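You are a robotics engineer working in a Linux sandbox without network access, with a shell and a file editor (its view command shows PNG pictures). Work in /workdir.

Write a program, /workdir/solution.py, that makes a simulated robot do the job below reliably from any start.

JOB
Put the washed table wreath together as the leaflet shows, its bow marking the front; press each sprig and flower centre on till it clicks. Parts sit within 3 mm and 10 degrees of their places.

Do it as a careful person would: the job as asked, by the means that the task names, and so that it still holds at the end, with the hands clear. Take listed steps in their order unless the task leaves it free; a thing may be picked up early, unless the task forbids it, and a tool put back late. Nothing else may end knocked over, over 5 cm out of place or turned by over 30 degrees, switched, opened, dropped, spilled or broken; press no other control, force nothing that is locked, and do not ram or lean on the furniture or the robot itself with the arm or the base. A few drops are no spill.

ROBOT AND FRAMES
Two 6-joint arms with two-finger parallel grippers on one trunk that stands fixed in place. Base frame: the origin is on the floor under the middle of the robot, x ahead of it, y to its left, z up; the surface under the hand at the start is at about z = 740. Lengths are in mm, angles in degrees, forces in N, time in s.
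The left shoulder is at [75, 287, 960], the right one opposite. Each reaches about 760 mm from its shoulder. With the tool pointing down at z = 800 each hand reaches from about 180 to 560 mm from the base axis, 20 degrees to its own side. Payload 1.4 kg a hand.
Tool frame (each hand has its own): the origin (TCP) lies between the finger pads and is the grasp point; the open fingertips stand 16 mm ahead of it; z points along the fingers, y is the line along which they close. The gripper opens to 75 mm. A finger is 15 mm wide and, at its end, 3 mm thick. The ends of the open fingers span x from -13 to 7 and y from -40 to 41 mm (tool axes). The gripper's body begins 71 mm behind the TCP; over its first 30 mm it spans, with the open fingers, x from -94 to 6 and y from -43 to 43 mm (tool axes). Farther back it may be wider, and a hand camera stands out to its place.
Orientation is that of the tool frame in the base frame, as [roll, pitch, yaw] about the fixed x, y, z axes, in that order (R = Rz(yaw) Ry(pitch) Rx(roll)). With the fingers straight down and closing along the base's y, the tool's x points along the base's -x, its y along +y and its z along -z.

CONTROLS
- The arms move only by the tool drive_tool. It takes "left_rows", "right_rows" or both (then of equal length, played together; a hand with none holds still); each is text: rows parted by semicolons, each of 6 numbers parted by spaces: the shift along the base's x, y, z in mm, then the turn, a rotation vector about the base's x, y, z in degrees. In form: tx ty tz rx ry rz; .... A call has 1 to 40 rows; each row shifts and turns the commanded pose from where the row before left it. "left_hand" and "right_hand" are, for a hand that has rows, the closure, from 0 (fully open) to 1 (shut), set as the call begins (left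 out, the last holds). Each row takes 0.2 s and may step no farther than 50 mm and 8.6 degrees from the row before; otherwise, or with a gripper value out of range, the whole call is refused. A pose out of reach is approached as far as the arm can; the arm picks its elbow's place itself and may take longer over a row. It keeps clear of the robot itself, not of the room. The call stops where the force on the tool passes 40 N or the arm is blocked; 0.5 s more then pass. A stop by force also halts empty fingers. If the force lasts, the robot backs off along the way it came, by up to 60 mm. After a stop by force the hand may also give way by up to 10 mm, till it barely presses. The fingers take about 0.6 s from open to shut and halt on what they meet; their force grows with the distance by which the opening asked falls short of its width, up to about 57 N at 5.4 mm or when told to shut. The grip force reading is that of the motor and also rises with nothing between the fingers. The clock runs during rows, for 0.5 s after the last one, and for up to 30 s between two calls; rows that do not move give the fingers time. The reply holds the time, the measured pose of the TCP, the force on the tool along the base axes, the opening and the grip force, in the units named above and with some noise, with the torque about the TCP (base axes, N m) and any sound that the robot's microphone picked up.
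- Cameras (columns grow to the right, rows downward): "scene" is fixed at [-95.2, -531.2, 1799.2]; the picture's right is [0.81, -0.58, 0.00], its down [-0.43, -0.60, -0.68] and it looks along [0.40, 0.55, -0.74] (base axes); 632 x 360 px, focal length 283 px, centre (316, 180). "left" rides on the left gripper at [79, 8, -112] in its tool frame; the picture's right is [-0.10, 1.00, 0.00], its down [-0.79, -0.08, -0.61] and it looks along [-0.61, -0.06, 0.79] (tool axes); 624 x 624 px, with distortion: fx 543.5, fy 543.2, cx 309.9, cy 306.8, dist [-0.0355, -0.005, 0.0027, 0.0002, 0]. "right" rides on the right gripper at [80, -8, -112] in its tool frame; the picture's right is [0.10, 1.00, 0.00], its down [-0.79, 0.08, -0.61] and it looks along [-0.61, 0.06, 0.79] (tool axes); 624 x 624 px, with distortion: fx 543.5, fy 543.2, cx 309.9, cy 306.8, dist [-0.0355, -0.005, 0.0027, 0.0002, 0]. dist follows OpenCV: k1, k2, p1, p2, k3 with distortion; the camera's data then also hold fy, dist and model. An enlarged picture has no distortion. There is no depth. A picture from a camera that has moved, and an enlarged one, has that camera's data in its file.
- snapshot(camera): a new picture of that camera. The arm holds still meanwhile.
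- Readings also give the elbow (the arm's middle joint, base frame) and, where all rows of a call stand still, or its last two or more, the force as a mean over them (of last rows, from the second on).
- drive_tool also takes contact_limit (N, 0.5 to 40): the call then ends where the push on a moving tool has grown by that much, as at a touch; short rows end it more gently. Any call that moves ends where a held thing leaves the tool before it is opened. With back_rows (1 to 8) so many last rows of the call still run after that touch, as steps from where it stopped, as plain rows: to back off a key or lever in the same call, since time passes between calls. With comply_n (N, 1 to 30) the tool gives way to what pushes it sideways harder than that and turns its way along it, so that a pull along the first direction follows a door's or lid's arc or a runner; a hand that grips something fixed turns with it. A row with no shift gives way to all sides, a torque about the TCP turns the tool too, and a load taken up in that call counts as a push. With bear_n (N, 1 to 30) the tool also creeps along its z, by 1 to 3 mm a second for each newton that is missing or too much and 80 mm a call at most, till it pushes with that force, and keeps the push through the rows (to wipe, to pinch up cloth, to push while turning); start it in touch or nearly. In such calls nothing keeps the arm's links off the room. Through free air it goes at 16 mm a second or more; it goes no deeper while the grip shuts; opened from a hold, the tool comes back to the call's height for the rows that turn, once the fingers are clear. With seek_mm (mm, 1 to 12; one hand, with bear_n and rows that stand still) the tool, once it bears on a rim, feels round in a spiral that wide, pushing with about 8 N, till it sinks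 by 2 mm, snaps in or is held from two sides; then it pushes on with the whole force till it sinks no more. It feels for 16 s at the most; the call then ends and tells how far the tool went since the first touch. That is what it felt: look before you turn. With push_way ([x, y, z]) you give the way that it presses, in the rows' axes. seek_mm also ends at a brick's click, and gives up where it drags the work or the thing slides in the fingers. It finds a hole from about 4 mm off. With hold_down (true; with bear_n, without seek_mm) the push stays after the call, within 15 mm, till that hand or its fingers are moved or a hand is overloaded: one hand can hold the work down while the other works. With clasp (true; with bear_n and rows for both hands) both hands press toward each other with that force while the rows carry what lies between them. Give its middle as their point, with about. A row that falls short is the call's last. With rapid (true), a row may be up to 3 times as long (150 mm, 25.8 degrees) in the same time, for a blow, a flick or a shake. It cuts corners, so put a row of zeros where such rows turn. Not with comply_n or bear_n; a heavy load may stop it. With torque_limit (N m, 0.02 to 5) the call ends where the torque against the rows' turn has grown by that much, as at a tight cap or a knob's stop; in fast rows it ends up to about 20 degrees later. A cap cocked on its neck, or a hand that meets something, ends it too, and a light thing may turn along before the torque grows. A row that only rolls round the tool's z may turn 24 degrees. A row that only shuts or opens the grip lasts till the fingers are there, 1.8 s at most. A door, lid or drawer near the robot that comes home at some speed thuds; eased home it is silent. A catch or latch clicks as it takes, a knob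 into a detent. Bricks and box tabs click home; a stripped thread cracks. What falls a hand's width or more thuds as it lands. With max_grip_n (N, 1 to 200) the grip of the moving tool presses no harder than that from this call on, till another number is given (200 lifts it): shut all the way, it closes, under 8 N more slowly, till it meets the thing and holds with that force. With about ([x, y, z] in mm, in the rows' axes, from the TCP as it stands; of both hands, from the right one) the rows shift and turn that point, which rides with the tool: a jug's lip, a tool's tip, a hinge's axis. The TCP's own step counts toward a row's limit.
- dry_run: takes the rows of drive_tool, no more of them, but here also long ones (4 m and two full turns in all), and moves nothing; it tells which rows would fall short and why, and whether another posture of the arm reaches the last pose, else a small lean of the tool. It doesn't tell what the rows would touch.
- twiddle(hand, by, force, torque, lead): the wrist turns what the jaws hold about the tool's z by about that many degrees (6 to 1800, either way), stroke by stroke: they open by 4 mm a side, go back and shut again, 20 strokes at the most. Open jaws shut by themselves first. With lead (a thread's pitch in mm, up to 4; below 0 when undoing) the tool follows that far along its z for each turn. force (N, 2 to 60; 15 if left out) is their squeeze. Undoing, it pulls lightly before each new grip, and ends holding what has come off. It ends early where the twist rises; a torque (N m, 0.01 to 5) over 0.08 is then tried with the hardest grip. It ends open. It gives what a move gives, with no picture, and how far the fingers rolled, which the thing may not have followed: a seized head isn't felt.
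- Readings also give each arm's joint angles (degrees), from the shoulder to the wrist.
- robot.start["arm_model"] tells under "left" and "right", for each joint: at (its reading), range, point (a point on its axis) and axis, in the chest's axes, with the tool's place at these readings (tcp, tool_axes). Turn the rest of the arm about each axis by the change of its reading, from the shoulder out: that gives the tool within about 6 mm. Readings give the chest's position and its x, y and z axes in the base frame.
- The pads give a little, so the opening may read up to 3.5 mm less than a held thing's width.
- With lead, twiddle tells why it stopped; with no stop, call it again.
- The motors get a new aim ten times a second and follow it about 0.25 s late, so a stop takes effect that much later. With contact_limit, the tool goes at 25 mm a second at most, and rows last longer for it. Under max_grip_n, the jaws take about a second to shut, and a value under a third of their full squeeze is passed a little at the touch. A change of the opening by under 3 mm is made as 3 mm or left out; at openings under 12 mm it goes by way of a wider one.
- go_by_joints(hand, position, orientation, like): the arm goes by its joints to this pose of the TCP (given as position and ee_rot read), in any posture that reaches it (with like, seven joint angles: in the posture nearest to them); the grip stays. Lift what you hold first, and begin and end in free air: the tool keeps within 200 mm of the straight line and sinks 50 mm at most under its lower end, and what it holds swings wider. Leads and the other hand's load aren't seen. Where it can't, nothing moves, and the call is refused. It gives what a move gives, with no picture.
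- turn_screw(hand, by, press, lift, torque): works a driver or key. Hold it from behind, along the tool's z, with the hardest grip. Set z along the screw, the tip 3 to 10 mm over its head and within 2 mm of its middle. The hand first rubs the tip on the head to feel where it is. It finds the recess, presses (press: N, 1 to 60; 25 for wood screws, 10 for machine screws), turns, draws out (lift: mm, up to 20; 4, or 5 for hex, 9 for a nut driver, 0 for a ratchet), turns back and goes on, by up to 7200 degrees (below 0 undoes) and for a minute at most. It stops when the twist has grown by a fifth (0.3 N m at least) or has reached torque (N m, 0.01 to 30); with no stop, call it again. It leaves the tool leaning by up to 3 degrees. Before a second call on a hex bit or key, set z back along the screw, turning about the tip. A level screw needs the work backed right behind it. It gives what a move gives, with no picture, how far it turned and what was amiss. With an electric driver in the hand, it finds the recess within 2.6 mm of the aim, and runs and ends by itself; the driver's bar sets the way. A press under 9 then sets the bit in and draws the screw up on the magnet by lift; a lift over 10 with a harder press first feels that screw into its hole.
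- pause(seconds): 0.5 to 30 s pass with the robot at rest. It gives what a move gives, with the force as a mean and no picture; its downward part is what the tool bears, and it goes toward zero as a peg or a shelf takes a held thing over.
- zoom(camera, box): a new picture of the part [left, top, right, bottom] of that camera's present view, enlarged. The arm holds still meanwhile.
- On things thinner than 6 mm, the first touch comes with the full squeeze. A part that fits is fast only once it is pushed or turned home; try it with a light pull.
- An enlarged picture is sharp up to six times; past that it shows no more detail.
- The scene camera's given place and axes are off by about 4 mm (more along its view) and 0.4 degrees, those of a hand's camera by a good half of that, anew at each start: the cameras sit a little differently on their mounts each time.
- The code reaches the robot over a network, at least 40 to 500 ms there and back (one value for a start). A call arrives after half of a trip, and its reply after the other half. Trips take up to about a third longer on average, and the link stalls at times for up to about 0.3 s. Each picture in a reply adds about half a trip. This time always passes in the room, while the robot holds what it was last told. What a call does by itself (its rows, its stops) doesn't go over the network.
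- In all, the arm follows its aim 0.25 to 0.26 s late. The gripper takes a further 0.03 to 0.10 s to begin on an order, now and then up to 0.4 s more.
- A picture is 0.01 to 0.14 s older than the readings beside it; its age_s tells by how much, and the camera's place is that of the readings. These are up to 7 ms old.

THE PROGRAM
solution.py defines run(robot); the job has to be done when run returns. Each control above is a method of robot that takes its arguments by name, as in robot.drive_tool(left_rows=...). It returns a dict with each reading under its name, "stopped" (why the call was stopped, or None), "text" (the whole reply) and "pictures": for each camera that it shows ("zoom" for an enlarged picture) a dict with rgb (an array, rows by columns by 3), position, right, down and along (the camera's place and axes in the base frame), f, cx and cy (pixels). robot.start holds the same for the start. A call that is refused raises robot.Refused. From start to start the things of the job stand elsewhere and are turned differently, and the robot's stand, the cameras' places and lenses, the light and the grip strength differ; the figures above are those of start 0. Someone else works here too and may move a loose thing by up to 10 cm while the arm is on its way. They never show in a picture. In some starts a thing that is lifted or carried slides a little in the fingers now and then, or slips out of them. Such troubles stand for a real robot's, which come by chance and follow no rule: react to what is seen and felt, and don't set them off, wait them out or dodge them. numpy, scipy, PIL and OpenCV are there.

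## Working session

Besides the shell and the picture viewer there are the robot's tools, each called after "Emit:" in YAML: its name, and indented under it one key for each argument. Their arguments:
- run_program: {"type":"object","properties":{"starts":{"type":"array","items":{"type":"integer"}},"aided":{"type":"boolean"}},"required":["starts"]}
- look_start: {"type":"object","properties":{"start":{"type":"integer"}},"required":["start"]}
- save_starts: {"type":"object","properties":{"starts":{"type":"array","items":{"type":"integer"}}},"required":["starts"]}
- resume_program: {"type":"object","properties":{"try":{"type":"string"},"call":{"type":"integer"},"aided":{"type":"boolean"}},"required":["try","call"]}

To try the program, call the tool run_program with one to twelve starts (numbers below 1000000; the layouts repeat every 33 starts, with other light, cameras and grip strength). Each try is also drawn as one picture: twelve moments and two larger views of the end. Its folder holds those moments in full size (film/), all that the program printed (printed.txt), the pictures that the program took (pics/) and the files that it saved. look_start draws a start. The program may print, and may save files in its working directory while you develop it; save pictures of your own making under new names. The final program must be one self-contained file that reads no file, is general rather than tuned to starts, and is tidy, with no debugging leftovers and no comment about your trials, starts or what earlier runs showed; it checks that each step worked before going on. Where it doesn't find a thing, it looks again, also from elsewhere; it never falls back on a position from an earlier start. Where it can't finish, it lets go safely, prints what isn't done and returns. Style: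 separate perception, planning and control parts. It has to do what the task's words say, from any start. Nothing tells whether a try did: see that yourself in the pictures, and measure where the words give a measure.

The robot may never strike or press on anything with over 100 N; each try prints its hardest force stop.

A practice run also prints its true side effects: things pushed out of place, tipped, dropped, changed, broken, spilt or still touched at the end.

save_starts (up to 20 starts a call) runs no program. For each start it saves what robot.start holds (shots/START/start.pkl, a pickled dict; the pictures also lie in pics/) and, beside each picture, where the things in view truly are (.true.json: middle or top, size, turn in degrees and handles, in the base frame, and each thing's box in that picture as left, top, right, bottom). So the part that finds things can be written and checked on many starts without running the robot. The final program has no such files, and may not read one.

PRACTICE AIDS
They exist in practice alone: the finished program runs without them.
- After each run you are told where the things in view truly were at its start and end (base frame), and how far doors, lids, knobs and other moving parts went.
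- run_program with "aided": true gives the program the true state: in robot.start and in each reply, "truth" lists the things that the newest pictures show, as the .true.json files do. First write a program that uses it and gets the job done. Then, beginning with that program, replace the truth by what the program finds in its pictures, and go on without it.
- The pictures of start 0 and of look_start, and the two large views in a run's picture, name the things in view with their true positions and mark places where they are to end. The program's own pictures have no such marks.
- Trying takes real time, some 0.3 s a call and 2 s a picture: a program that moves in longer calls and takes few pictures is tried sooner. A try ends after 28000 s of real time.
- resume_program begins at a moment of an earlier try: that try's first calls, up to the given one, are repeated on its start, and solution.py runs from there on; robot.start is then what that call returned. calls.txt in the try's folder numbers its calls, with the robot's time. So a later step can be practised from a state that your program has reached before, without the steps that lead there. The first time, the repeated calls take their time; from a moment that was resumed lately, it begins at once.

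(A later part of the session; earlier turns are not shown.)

Emit:
run_program:
  starts: [221,222,223,224,225,226,227,228,229,230,231,232]

```text
start 221: the program ran to its end; ended at 1664 s after 733 calls; force stops 0; side effects: none; picture: runs/028_start221/film.png
truly, at the start (base frame, mm): wreath ring middle [402.0, 67.0, 779.0], turned 30.0 degrees; plastic flower middle [539.0, -216.0, 758.0], turned -87.0 degrees; plastic flower middle [543.0, -305.0, 758.0], turned -87.0 degrees; plastic flower middle [465.0, -309.0, 758.0], turned -87.0 degrees; plastic flower middle [461.0, -219.0, 758.0], turned -87.0 degrees; battery candle middle [355.0, -196.0, 797.0], turned -114.0 degrees; berry sprig middle [550.0, 404.0, 759.0], turned -123.0 degrees; berry sprig middle [450.0, 364.0, 759.0], turned 146.0 degrees; flower centre middle [336.0, -408.0, 748.0], turned 118.0 degrees; leaf sprig middle [495.0, 411.0, 759.0], turned -48.0 degrees; berry sprig middle [409.0, 343.0, 774.0], turned 132.0 degrees; flower centre middle [384.0, -350.0, 752.0], turned 81.0 degrees; leaf sprig middle [352.0, 369.0, 759.0], turned 10.0 degrees; berry sprig middle [337.0, 427.0, 774.0], turned -117.0 degrees; flower centre middle [493.0, -356.0, 752.0], turned -114.0 degrees; leaf sprig middle [409.0, 427.0, 774.0], turned -43.0 degrees
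truly, at the end (base frame, mm): wreath ring middle [402.0, 66.0, 779.0], turned 30.0 degrees; plastic flower middle [487.0, 44.0, 806.0], turned -41.0 degrees; plastic flower middle [425.0, 151.0, 806.0], turned -73.0 degrees; plastic flower middle [317.0, 88.0, 806.0], turned -26.0 degrees; plastic flower middle [379.0, -19.0, 806.0], turned -103.0 degrees; battery candle middle [402.0, 65.0, 803.0], turned -85.0 degrees; berry sprig middle [464.0, 129.0, 797.0], turned -87.0 degrees; flower centre middle [424.0, 152.0, 816.0], turned 78.0 degrees; leaf sprig middle [317.0, 43.0, 797.0], turned 152.0 degrees; berry sprig middle [465.0, 5.0, 797.0], turned 109.0 degrees; flower centre middle [380.0, -19.0, 816.0], turned -166.0 degrees; leaf sprig middle [487.0, 90.0, 797.0], turned -60.0 degrees; berry sprig middle [340.0, 4.0, 797.0], turned 89.0 degrees; flower centre middle [317.0, 89.0, 816.0], turned -129.0 degrees; leaf sprig middle [425.0, -18.0, 797.0], turned 101.0 degrees; berry sprig middle [340.0, 128.0, 797.0], turned 168.0 degrees

start 222: the program ran to its end; ended at 1734 s after 796 calls; force stops 0; side effects: none; picture: runs/028_start222/film.png
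truly, at the start (base frame, mm): wreath ring middle [482.0, -35.0, 779.0], turned 116.0 degrees; plastic flower middle [616.0, -311.0, 758.0], turned -92.0 degrees; plastic flower middle [613.0, -401.0, 758.0], turned -92.0 degrees; plastic flower middle [535.0, -399.0, 758.0], turned -92.0 degrees; plastic flower middle [538.0, -309.0, 758.0], turned -92.0 degrees; battery candle middle [423.0, -294.0, 797.0], turned -92.0 degrees; berry sprig middle [732.0, 228.0, 756.0], turned 51.0 degrees; flower centre middle [609.0, -503.0, 748.0], turned 21.0 degrees; leaf sprig middle [598.0, 368.0, 759.0], turned -93.0 degrees; berry sprig middle [535.0, 215.0, 760.0], turned 154.0 degrees; flower centre middle [493.0, -445.0, 752.0], turned -77.0 degrees; leaf sprig middle [555.0, 321.0, 759.0], turned 135.0 degrees; berry sprig middle [469.0, 270.0, 759.0], turned 92.0 degrees; flower centre middle [456.0, -495.0, 748.0], turned -58.0 degrees; leaf sprig middle [418.0, 251.0, 759.0], turned -9.0 degrees; berry sprig middle [387.0, 327.0, 774.0], turned -117.0 degrees
truly, at the end (base frame, mm): wreath ring middle [482.0, -35.0, 779.0], turned 116.0 degrees; plastic flower middle [510.0, 49.0, 806.0], turned -96.0 degrees; plastic flower middle [566.0, -63.0, 806.0], turned -19.0 degrees; plastic flower middle [454.0, -118.0, 806.0], turned -48.0 degrees; plastic flower middle [399.0, -7.0, 806.0], turned -50.0 degrees; battery candle middle [482.0, -35.0, 803.0], turned -51.0 degrees; berry sprig middle [541.0, -100.0, 797.0], turned 161.0 degrees; flower centre middle [566.0, -62.0, 816.0], turned 61.0 degrees; leaf sprig middle [569.0, -17.0, 797.0], turned 27.0 degrees; berry sprig middle [417.0, -93.0, 797.0], turned 115.0 degrees; flower centre middle [510.0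, 49.0, 816.0], turned 55.0 degrees; leaf sprig middle [500.0, -121.0, 797.0], turned 40.0 degrees; berry sprig middle [548.0, 24.0, 797.0], turned -49.0 degrees; flower centre middle [399.0, -7.0, 816.0], turned -2.0 degrees; leaf sprig middle [465.0, 52.0, 797.0], turned -73.0 degrees; berry sprig middle [424.0, 31.0, 797.0], turned -150.0 degrees

start 223: the program ran to its end; ended at 1880 s after 787 calls; force stops 0; side effects: none; picture: runs/028_start223/film.png
truly, at the start (base frame, mm): wreath ring middle [480.0, 29.0, 779.0], turned -160.0 degrees; plastic flower middle [601.0, -271.0, 758.0], turned -89.0 degrees; plastic flower middle [602.0, -361.0, 758.0], turned -89.0 degrees; plastic flower middle [524.0, -362.0, 758.0], turned -89.0 degrees; plastic flower middle [523.0, -272.0, 758.0], turned -89.0 degrees; battery candle middle [383.0, -252.0, 797.0], turned 136.0 degrees; berry sprig middle [605.0, 401.0, 759.0], turned 10.0 degrees; leaf sprig middle [701.0, 290.0, 756.0], turned 11.0 degrees; berry sprig middle [533.0, 253.0, 759.0], turned 32.0 degrees; leaf sprig middle [531.0, 377.0, 774.0], turned 95.0 degrees; berry sprig middle [457.0, 272.0, 759.0], turned 53.0 degrees; leaf sprig middle [370.0, 302.0, 759.0], turned -10.0 degrees; berry sprig middle [363.0, 422.0, 760.0], turned -89.0 degrees; leaf sprig middle [479.0, 328.0, 759.0], turned -10.0 degrees; white drying tray middle [495.0, 335.0, 748.0], turned -90.0 degrees; white drying tray middle [493.0, -318.0, 750.0], turned -89.0 degrees
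truly, at the end (base frame, mm): wreath ring middle [480.0, 29.0, 779.0], turned -160.0 degrees; plastic flower middle [560.0, -9.0, 806.0], turned -39.0 degrees; plastic flower middle [517.0, 108.0, 806.0], turned -86.0 degrees; plastic flower middle [400.0, 65.0, 806.0], turned -17.0 degrees; plastic flower middle [443.0, -51.0, 806.0], turned -85.0 degrees; battery candle middle [481.0, 29.0, 803.0], turned 170.0 degrees; berry sprig middle [430.0, 101.0, 797.0], turned -160.0 degrees; flower centre middle [560.0, -8.0, 816.0], turned -154.0 degrees; leaf sprig middle [488.0, -59.0, 797.0], turned 108.0 degrees; berry sprig middle [552.0, 79.0, 797.0], turned -146.0 degrees; flower centre middle [517.0, 108.0, 816.0], turned 180.0 degrees; leaf sprig middle [472.0, 116.0, 797.0], turned 55.0 degrees; berry sprig middle [408.0, -22.0, 797.0], turned 49.0 degrees; leaf sprig middle [393.0, 21.0, 797.0], turned 141.0 degrees; berry sprig middle [531.0, -43.0, 797.0], turned 109.0 degrees; leaf sprig middle [568.0, 36.0, 797.0], turned -8.0 degrees

start 224: the program ran to its end; ended at 2288 s after 1008 calls; force stops 0; side effects: none; picture: runs/028_start224/film.png
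truly, at the start (base frame, mm): wreath ring middle [488.0, 41.0, 779.0], turned -92.0 degrees; plastic flower middle [603.0, -170.0, 758.0], turned -90.0 degrees; plastic flower middle [603.0, -260.0, 758.0], turned -90.0 degrees; plastic flower middle [525.0, -260.0, 758.0], turned -90.0 degrees; plastic flower middle [525.0, -170.0, 758.0], turned -90.0 degrees; battery candle middle [410.0, -159.0, 797.0], turned -90.0 degrees; berry sprig middle [585.0, 439.0, 759.0], turned -135.0 degrees; flower centre middle [643.0, -360.0, 748.0], turned 41.0 degrees; leaf sprig middle [657.0, 387.0, 757.0], turned -81.0 degrees; berry sprig middle [452.0, 359.0, 759.0], turned -14.0 degrees; flower centre middle [400.0, -407.0, 748.0], turned 129.0 degrees; leaf sprig middle [502.0, 392.0, 759.0], turned -115.0 degrees; berry sprig middle [578.0, 368.0, 759.0], turned 64.0 degrees; flower centre middle [554.0, -374.0, 748.0], turned 12.0 degrees; berry sprig middle [370.0, 487.0, 760.0], turned -29.0 degrees; flower centre middle [491.0, -344.0, 748.0], turned 89.0 degrees
truly, at the end (base frame, mm): wreath ring middle [488.0, 41.0, 779.0], turned -92.0 degrees; plastic flower middle [552.0, 101.0, 806.0], turned -54.0 degrees; plastic flower middle [549.0, -23.0, 806.0], turned -63.0 degrees; plastic flower middle [424.0, -19.0, 806.0], turned -121.0 degrees; plastic flower middle [428.0, 104.0, 806.0], turned -65.0 degrees; battery candle middle [488.0, 41.0, 803.0], turned -62.0 degrees; berry sprig middle [468.0, 127.0, 797.0], turned 49.0 degrees; flower centre middle [549.0, -23.0, 816.0], turned 84.0 degrees; leaf sprig middle [514.0, 125.0, 797.0], turned 133.0 degrees; berry sprig middle [509.0, -45.0, 797.0], turned 129.0 degrees; leaf sprig middle [573.0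, 16.0, 797.0], turned -61.0 degrees; berry sprig middle [403.0, 21.0, 797.0], turned 43.0 degrees; flower centre middle [428.0, 105.0, 816.0], turned 72.0 degrees; leaf sprig middle [404.0, 66.0, 797.0], turned 148.0 degrees; berry sprig middle [574.0, 61.0, 797.0], turned 107.0 degrees; flower centre middle [552.0, 101.0, 816.0], turned 131.0 degrees

start 225: the program ran to its end; ended at 1652 s after 765 calls; force stops 0; side effects: none; picture: runs/028_start225/film.png
truly, at the start (base frame, mm): wreath ring middle [401.0, 131.0, 779.0], turned 31.0 degrees; plastic flower middle [553.0, -170.0, 758.0], turned -90.0 degrees; plastic flower middle [553.0, -260.0, 758.0], turned -90.0 degrees; plastic flower middle [475.0, -260.0, 758.0], turned -90.0 degrees; plastic flower middle [475.0, -170.0, 758.0], turned -90.0 degrees; battery candle middle [345.0, -138.0, 797.0], turned 104.0 degrees; berry sprig middle [553.0, 477.0, 774.0], turned -90.0 degrees; flower centre middle [385.0, -346.0, 748.0], turned -20.0 degrees; leaf sprig middle [687.0, 404.0, 756.0], turned -131.0 degrees; berry sprig middle [484.0, 376.0, 760.0], turned 99.0 degrees; flower centre middle [426.0, -289.0, 752.0], turned 146.0 degrees; leaf sprig middle [486.0, 451.0, 760.0], turned 117.0 degrees; berry sprig middle [409.0, 393.0, 774.0], turned 132.0 degrees; flower centre middle [518.0, -344.0, 748.0], turned 29.0 degrees; leaf sprig middle [337.0, 393.0, 774.0], turned -154.0 degrees; berry sprig middle [316.0, 457.0, 760.0], turned 172.0 degrees
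truly, at the end (base frame, mm): wreath ring middle [401.0, 131.0, 779.0], turned 31.0 degrees; plastic flower middle [316.0, 151.0, 806.0], turned -44.0 degrees; plastic flower middle [422.0, 216.0, 806.0], turned -8.0 degrees; plastic flower middle [487.0, 110.0, 806.0], turned -27.0 degrees; plastic flower middle [380.0, 45.0, 806.0], turned -96.0 degrees; battery candle middle [401.0, 130.0, 803.0], turned 127.0 degrees; berry sprig middle [462.0, 194.0, 797.0], turned -119.0 degrees; leaf sprig middle [317.0, 106.0, 797.0], turned 79.0 degrees; berry sprig middle [464.0, 70.0, 797.0], turned -148.0 degrees; flower centre middle [422.0, 216.0, 816.0], turned -136.0 degrees; leaf sprig middle [426.0, 46.0, 797.0], turned 78.0 degrees; flower centre middle [486.0, 110.0, 816.0], turned 76.0 degrees; leaf sprig middle [377.0, 215.0, 797.0], turned 179.0 degrees; berry sprig middle [338.0, 192.0, 797.0], turned -22.0 degrees; flower centre middle [380.0, 45.0, 816.0], turned -28.0 degrees; leaf sprig middle [486.0, 155.0, 797.0], turned -86.0 degrees

start 226: the program ran to its end; ended at 1603 s after 755 calls; force stops 0; side effects: none; picture: runs/028_start226/film.png
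truly, at the start (base frame, mm): wreath ring middle [398.0, 38.0, 779.0], turned 26.0 degrees; plastic flower middle [492.0, -203.0, 758.0], turned -90.0 degrees; plastic flower middle [492.0, -293.0, 758.0], turned -90.0 degrees; plastic flower middle [414.0, -294.0, 758.0], turned -90.0 degrees; plastic flower middle [414.0, -204.0, 758.0], turned -90.0 degrees; battery candle middle [283.0, -412.0, 793.0], turned -8.0 degrees; berry sprig middle [504.0, 402.0, 774.0], turned -95.0 degrees; flower centre middle [289.0, -269.0, 752.0], turned -169.0 degrees; leaf sprig middle [513.0, 340.0, 760.0], turned -178.0 degrees; berry sprig middle [406.0, 292.0, 759.0], turned 141.0 degrees; flower centre middle [341.0, -379.0, 748.0], turned -134.0 degrees; leaf sprig middle [456.0, 402.0, 759.0], turned 6.0 degrees; berry sprig middle [360.0, 349.0, 759.0], turned -88.0 degrees; flower centre middle [413.0, -401.0, 748.0], turned 119.0 degrees; leaf sprig middle [302.0, 402.0, 759.0], turned -125.0 degrees; berry sprig middle [261.0, 503.0, 757.0], turned 152.0 degrees
truly, at the end (base frame, mm): wreath ring middle [398.0, 38.0, 779.0], turned 26.0 degrees; plastic flower middle [482.0, 9.0, 806.0], turned -39.0 degrees; plastic flower middle [370.0, -46.0, 806.0], turned -93.0 degrees; plastic flower middle [314.0, 66.0, 806.0], turned -34.0 degrees; plastic flower middle [426.0, 121.0, 806.0], turned -63.0 degrees; battery candle middle [397.0, 37.0, 803.0], turned 94.0 degrees; berry sprig middle [340.0, 104.0, 797.0], turned -143.0 degrees; flower centre middle [426.0, 121.0, 816.0], turned -68.0 degrees; leaf sprig middle [415.0, -48.0, 797.0], turned 88.0 degrees; berry sprig middle [332.0, -20.0, 797.0], turned 118.0 degrees; flower centre middle [481.0, 10.0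, 816.0], turned -32.0 degrees; leaf sprig middle [484.0, 55.0, 797.0], turned 40.0 degrees; berry sprig middle [456.0, -28.0, 797.0], turned 102.0 degrees; flower centre middle [370.0, -45.0, 816.0], turned 174.0 degrees; leaf sprig middle [312.0, 21.0, 797.0], turned 163.0 degrees; berry sprig middle [464.0, 96.0, 797.0], turned 114.0 degrees

start 227: the program ran to its end; ended at 1618 s after 738 calls; force stops 0; side effects: none; picture: runs/028_start227/film.png
truly, at the start (base frame, mm): wreath ring middle [373.0, -88.0, 779.0], turned 10.0 degrees; plastic flower middle [503.0, -320.0, 758.0], turned -90.0 degrees; plastic flower middle [503.0, -410.0, 758.0], turned -90.0 degrees; plastic flower middle [425.0, -410.0, 758.0], turned -90.0 degrees; plastic flower middle [425.0, -320.0, 758.0], turned -90.0 degrees; battery candle middle [298.0, -321.0, 797.0], turned -129.0 degrees; berry sprig middle [501.0, 352.0, 759.0], turned -130.0 degrees; leaf sprig middle [503.0, 243.0, 774.0], turned -16.0 degrees; berry sprig middle [445.0, 255.0, 759.0], turned -129.0 degrees; leaf sprig middle [379.0, 210.0, 759.0], turned -43.0 degrees; berry sprig middle [425.0, 215.0, 759.0], turned 36.0 degrees; leaf sprig middle [288.0, 345.0, 760.0], turned -109.0 degrees; berry sprig middle [274.0, 410.0, 757.0], turned 78.0 degrees; leaf sprig middle [359.0, 327.0, 774.0], turned -43.0 degrees; white drying tray middle [395.0, -365.0, 750.0], turned -90.0 degrees; white drying tray middle [395.0, 285.0, 748.0], turned -90.0 degrees
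truly, at the end (base frame, mm): wreath ring middle [373.0, -88.0, 779.0], turned 10.0 degrees; plastic flower middle [445.0, -139.0, 806.0], turned -21.0 degrees; plastic flower middle [423.0, -16.0, 806.0], turned -107.0 degrees; plastic flower middle [301.0, -38.0, 806.0], turned -35.0 degrees; plastic flower middle [322.0, -161.0, 806.0], turned -111.0 degrees; battery candle middle [373.0, -90.0, 803.0], turned -104.0 degrees; berry sprig middle [293.0, -126.0, 797.0], turned 144.0 degrees; leaf sprig middle [380.0, -1.0, 797.0], turned -36.0 degrees; berry sprig middle [410.0, -168.0, 797.0], turned 11.0 degrees; flower centre middle [301.0, -38.0, 816.0], turned 62.0 degrees; leaf sprig middle [365.0, -176.0, 797.0], turned 132.0 degrees; berry sprig middle [452.0, -51.0, 797.0], turned -95.0 degrees; flower centre middle [322.0, -160.0, 816.0], turned -51.0 degrees; leaf sprig middle [460.0, -96.0, 797.0], turned -46.0 degrees; berry sprig middle [335.0, -9.0, 797.0], turned 95.0 degrees; flower centre middle [445.0, -139.0, 816.0], turned -32.0 degrees

start 228: the program ran to its end; ended at 1823 s after 800 calls; force stops 0; side effects: none; picture: runs/028_start228/film.png
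truly, at the start (base frame, mm): wreath ring middle [458.0, 64.0, 779.0], turned 163.0 degrees; plastic flower middle [553.0, -220.0, 758.0], turned -90.0 degrees; plastic flower middle [553.0, -310.0, 758.0], turned -90.0 degrees; plastic flower middle [475.0, -310.0, 758.0], turned -90.0 degrees; plastic flower middle [475.0, -220.0, 758.0], turned -90.0 degrees; battery candle middle [377.0, -203.0, 797.0], turned -56.0 degrees; berry sprig middle [553.0, 399.0, 759.0], turned -13.0 degrees; leaf sprig middle [612.0, 370.0, 757.0], turned 45.0 degrees; berry sprig middle [501.0, 298.0, 760.0], turned -98.0 degrees; flower centre middle [583.0, -395.0, 748.0], turned 90.0 degrees; leaf sprig middle [497.0, 389.0, 759.0], turned -15.0 degrees; berry sprig middle [423.0, 322.0, 759.0], turned 60.0 degrees; flower centre middle [471.0, -396.0, 748.0], turned 10.0 degrees; leaf sprig middle [322.0, 409.0, 759.0], turned 29.0 degrees; berry sprig middle [299.0, 516.0, 756.0], turned 141.0 degrees; flower centre middle [605.0, -313.0, 748.0], turned 101.0 degrees
truly, at the end (base frame, mm): wreath ring middle [458.0, 64.0, 779.0], turned 163.0 degrees; plastic flower middle [417.0, 142.0, 806.0], turned -63.0 degrees; plastic flower middle [381.0, 23.0, 806.0], turned -2.0 degrees; plastic flower middle [500.0, -14.0, 806.0], turned -62.0 degrees; plastic flower middle [536.0, 106.0, 806.0], turned -51.0 degrees; battery candle middle [458.0, 64.0, 803.0], turned -27.0 degrees; berry sprig middle [455.0, -24.0, 797.0], turned 73.0 degrees; flower centre middle [500.0, -14.0, 816.0], turned -92.0 degrees; leaf sprig middle [533.0, 17.0, 797.0], turned 10.0 degrees; berry sprig middle [546.0, 61.0, 797.0], turned -76.0 degrees; flower centre middle [417.0, 142.0,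 816.0], turned 148.0 degrees; leaf sprig middle [384.0, 111.0, 797.0], turned -180.0 degrees; berry sprig middle [370.0, 67.0, 797.0], turned 119.0 degrees; flower centre middle [381.0, 23.0, 816.0], turned 54.0 degrees; leaf sprig middle [505.0, 139.0, 797.0], turned -63.0 degrees; berry sprig middle [461.0, 152.0, 797.0], turned -39.0 degrees

start 229: the program ran to its end; ended at 1739 s after 822 calls; force stops 0; side effects: none; picture: runs/028_start229/film.png
truly, at the start (base frame, mm): wreath ring middle [531.0, 88.0, 779.0], turned -22.0 degrees; plastic flower middle [643.0, -189.0, 758.0], turned -92.0 degrees; plastic flower middle [639.0, -279.0, 758.0], turned -92.0 degrees; plastic flower middle [561.0, -276.0, 758.0], turned -92.0 degrees; plastic flower middle [565.0, -186.0, 758.0], turned -92.0 degrees; battery candle middle [412.0, -221.0, 797.0], turned -152.0 degrees; berry sprig middle [651.0, 524.0, 755.0], turned 89.0 degrees; flower centre middle [441.0, -458.0, 748.0], turned 118.0 degrees; leaf sprig middle [649.0, 347.0, 774.0], turned -17.0 degrees; berry sprig middle [577.0, 348.0, 774.0], turned 20.0 degrees; flower centre middle [678.0, -395.0, 748.0], turned -134.0 degrees; leaf sprig middle [578.0, 432.0, 774.0], turned 94.0 degrees; berry sprig middle [522.0, 355.0, 760.0], turned 95.0 degrees; flower centre middle [561.0, -425.0, 748.0], turned -23.0 degrees; leaf sprig middle [433.0, 351.0, 774.0], turned -155.0 degrees; berry sprig middle [416.0, 466.0, 760.0], turned 0.0 degrees
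truly, at the end (base frame, mm): wreath ring middle [531.0, 88.0, 779.0], turned -22.0 degrees; plastic flower middle [496.0, 169.0, 806.0], turned -60.0 degrees; plastic flower middle [612.0, 122.0, 806.0], turned -59.0 degrees; plastic flower middle [565.0, 7.0, 806.0], turned -54.0 degrees; plastic flower middle [449.0, 54.0, 806.0], turned -25.0 degrees; battery candle middle [530.0, 87.0, 803.0], turned -130.0 degrees; berry sprig middle [618.0, 77.0, 797.0], turned 144.0 degrees; flower centre middle [612.0, 122.0, 816.0], turned -174.0 degrees; leaf sprig middle [584.0, 158.0, 797.0], turned -23.0 degrees; berry sprig middle [443.0, 99.0, 797.0], turned -1.0 degrees; leaf sprig middle [478.0, 18.0, 797.0], turned 41.0 degrees; berry sprig middle [541.0, 175.0, 797.0], turned -37.0 degrees; leaf sprig middle [460.0, 141.0, 797.0], turned -146.0 degrees; berry sprig middle [520.0, 0.0, 797.0], turned -22.0 degrees; leaf sprig middle [601.0, 35.0, 797.0], turned -37.0 degrees; white drying tray middle [529.0, -228.0, 750.0], turned -92.0 degrees

start 230: the program ran to its end; ended at 2019 s after 833 calls; force stops 0; side effects: none; picture: runs/028_start230/film.png
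truly, at the start (base frame, mm): wreath ring middle [484.0, 75.0, 779.0], turned -84.0 degrees; plastic flower middle [627.0, -167.0, 758.0], turned -91.0 degrees; plastic flower middle [625.0, -257.0, 758.0], turned -91.0 degrees; plastic flower middle [547.0, -256.0, 758.0], turned -91.0 degrees; plastic flower middle [549.0, -166.0, 758.0], turned -91.0 degrees; battery candle middle [434.0, -154.0, 797.0], turned -91.0 degrees; flower centre middle [424.0, -368.0, 748.0], turned 110.0 degrees; berry sprig middle [540.0, 357.0, 759.0], turned 57.0 degrees; flower centre middle [593.0, -360.0, 748.0], turned 49.0 degrees; leaf sprig middle [549.0, 457.0, 759.0], turned -49.0 degrees; berry sprig middle [459.0, 393.0, 774.0], turned 132.0 degrees; flower centre middle [543.0, -341.0, 748.0], turned 171.0 degrees; leaf sprig middle [396.0, 435.0, 759.0], turned 5.0 degrees; berry sprig middle [405.0, 495.0, 759.0], turned 27.0 degrees; flower centre middle [499.0, -349.0, 748.0], turned 87.0 degrees; leaf sprig middle [454.0, 453.0, 759.0], turned -118.0 degrees
truly, at the end (base frame, mm): wreath ring middle [483.0, 75.0, 779.0], turned -84.0 degrees; plastic flower middle [539.0, 144.0, 806.0], turned -46.0 degrees; plastic flower middle [551.0, 20.0, 806.0], turned -56.0 degrees; plastic flower middle [428.0, 7.0, 806.0], turned -100.0 degrees; plastic flower middle [415.0, 131.0, 806.0], turned -57.0 degrees; battery candle middle [483.0, 76.0, 803.0], turned -69.0 degrees; berry sprig middle [566.0, 106.0, 797.0], turned -127.0 degrees; leaf sprig middle [498.0, 162.0, 797.0], turned -132.0 degrees; berry sprig middle [515.0, -7.0, 797.0], turned -43.0 degrees; flower centre middle [415.0, 131.0, 816.0], turned 114.0 degrees; leaf sprig middle [570.0, 61.0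, 797.0], turned -53.0 degrees; berry sprig middle [401.0, 44.0, 797.0], turned 77.0 degrees; flower centre middle [539.0, 143.0, 816.0], turned -169.0 degrees; leaf sprig middle [397.0, 90.0, 797.0], turned -155.0 degrees; berry sprig middle [452.0, 158.0, 797.0], turned -56.0 degrees; flower centre middle [551.0, 20.0, 816.0], turned 139.0 degrees

start 231: the program ran to its end; ended at 1582 s after 762 calls; force stops 0; side effects: none; picture: runs/028_start231/film.png
truly, at the start (base frame, mm): wreath ring middle [416.0, 20.0, 779.0], turned -139.0 degrees; plastic flower middle [563.0, -330.0, 758.0], turned -85.0 degrees; plastic flower middle [485.0, -336.0, 758.0], turned -85.0 degrees; plastic flower middle [478.0, -247.0, 758.0], turned -85.0 degrees; battery candle middle [362.0, -246.0, 797.0], turned -85.0 degrees; flower centre middle [570.0, -478.0, 748.0], turned -171.0 degrees; leaf sprig middle [553.0, 293.0, 774.0], turned -16.0 degrees; berry sprig middle [435.0, 260.0, 759.0], turned 80.0 degrees; flower centre middle [454.0, -483.0, 748.0], turned -89.0 degrees; leaf sprig middle [484.0, 350.0, 759.0], turned -44.0 degrees; berry sprig middle [421.0, 310.0, 759.0], turned -13.0 degrees; flower centre middle [349.0, -340.0, 752.0], turned -85.0 degrees; berry sprig middle [340.0, 360.0, 760.0], turned 94.0 degrees; flower centre middle [346.0, -434.0, 748.0], turned -46.0 degrees; leaf sprig middle [409.0, 377.0, 774.0], turned -43.0 degrees; tea towel middle [50.0, -625.0, 999.0], its own corners [[266.0, -619.0, 847.0], [-153.0, -613.0, 833.0], [-162.0, -632.0, 852.0], [245.0, -641.0, 835.0]], 6% lying open
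truly, at the end (base frame, mm): wreath ring middle [416.0, 20.0, 779.0], turned -139.0 degrees; plastic flower middle [504.0, 14.0, 806.0], turned -10.0 degrees; plastic flower middle [328.0, 26.0, 806.0], turned -14.0 degrees; battery candle middle [416.0, 19.0, 803.0], turned -61.0 degrees; berry sprig middle [489.0, -29.0, 797.0], turned 131.0 degrees; leaf sprig middle [337.0, -18.0, 797.0], turned -64.0 degrees; berry sprig middle [465.0, 93.0, 797.0], turned -6.0 degrees; leaf sprig middle [454.0, -59.0, 797.0], turned 26.0 degrees; berry sprig middle [367.0, -53.0, 797.0], turned 56.0 degrees; leaf sprig middle [377.0, 99.0, 797.0], turned -36.0 degrees; berry sprig middle [343.0, 69.0, 797.0], turned 78.0 degrees; flower centre middle [503.0, 14.0, 816.0], turned 40.0 degrees; leaf sprig middle [495.0, 59.0, 797.0], turned -91.0 degrees; white drying tray middle [444.0, 335.0, 748.0], turned -90.0 degrees; white drying tray middle [450.0, -294.0, 750.0], turned -85.0 degrees; tea towel middle [50.0, -625.0, 999.0], its own corners [[266.0, -619.0, 847.0], [-153.0, -613.0, 833.0], [-162.0, -632.0, 852.0], [245.0, -641.0, 835.0]], 6% lying open

start 232: the program ran to its end; ended at 1520 s after 738 calls; force stops 0; side effects: none; picture: runs/028_start232/film.png
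truly, at the start (base frame, mm): wreath ring middle [411.0, -46.0, 779.0], turned 101.0 degrees; plastic flower middle [553.0, -270.0, 758.0], turned -90.0 degrees; plastic flower middle [553.0, -360.0, 758.0], turned -90.0 degrees; plastic flower middle [475.0, -360.0, 758.0], turned -90.0 degrees; plastic flower middle [475.0, -270.0, 758.0], turned -90.0 degrees; battery candle middle [326.0, -273.0, 797.0], turned -143.0 degrees; berry sprig middle [553.0, 377.0, 774.0], turned -90.0 degrees; leaf sprig middle [680.0, 297.0, 756.0], turned 144.0 degrees; berry sprig middle [474.0, 331.0, 759.0], turned -33.0 degrees; flower centre middle [600.0, -445.0, 748.0], turned 165.0 degrees; leaf sprig middle [443.0, 257.0, 759.0], turned -4.0 degrees; berry sprig middle [526.0, 249.0, 759.0], turned 162.0 degrees; flower centre middle [402.0, -375.0, 752.0], turned 42.0 degrees; leaf sprig middle [337.0, 293.0, 774.0], turned -154.0 degrees; berry sprig middle [337.0, 346.0, 759.0], turned -168.0 degrees; flower centre middle [446.0, -465.0, 748.0], turned -2.0 degrees
truly, at the end (base frame, mm): wreath ring middle [411.0, -46.0, 779.0], turned 101.0 degrees; plastic flower middle [460.0, 26.0, 806.0], turned -110.0 degrees; plastic flower middle [483.0, -95.0, 806.0], turned -17.0 degrees; plastic flower middle [361.0, -119.0, 806.0], turned -92.0 degrees; plastic flower middle [337.0, 2.0, 806.0], turned -49.0 degrees; battery candle middle [411.0, -45.0, 803.0], turned -148.0 degrees; berry sprig middle [332.0, -85.0, 797.0], turned -155.0 degrees; flower centre middle [484.0, -95.0, 816.0], turned 91.0 degrees; leaf sprig middle [498.0, -52.0, 797.0], turned 169.0 degrees; berry sprig middle [372.0, 33.0, 797.0], turned 101.0 degrees; flower centre middle [460.0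, 27.0, 816.0], turned -139.0 degrees; leaf sprig middle [323.0, -40.0, 797.0], turned 162.0 degrees; berry sprig middle [490.0, -8.0, 797.0], turned -17.0 degrees; leaf sprig middle [417.0, 41.0, 797.0], turned 171.0 degrees; berry sprig middle [449.0, -125.0, 797.0], turned 139.0 degrees; leaf sprig middle [405.0, -134.0, 797.0], turned 116.0 degrees
```

```bash
cd /workdir && for s in 221 222 223 224 225 226 227 228 229 230 231 232; do echo "== $s: $(wc -c < runs/028_start$s/printed.txt) bytes: $(head -c 300 runs/028_start$s/printed.txt)"; done; ls runs/028_start224 runs/028_start224/film; head -5 runs/028_start224/calls.txt | cut -c1-250
```

```text
== 221: 0 bytes: 
== 222: 0 bytes: 
== 223: 0 bytes: 
== 224: 0 bytes: 
== 225: 0 bytes: 
== 226: 0 bytes: 
== 227: 0 bytes: 
== 228: 0 bytes: 
== 229: 0 bytes: 
== 230: 0 bytes: 
== 231: 0 bytes: 
== 232: 0 bytes: 
runs/028_start224:
calls.txt
film
film.png
pics
printed.txt
solution.py

runs/028_start224/film:
00_0s.png
01_60s.png
02_125s.png
03_223s.png
04_351s.png
05_545s.png
06_755s.png
07_986s.png
08_1227s.png
09_1513s.png
10_1865s.png
11_2288s.png
1 2.3 s drive_tool
2 5.0 s drive_tool
3 9.7 s drive_tool
4 9.9 s snapshot
5 14.8 s drive_tool
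```

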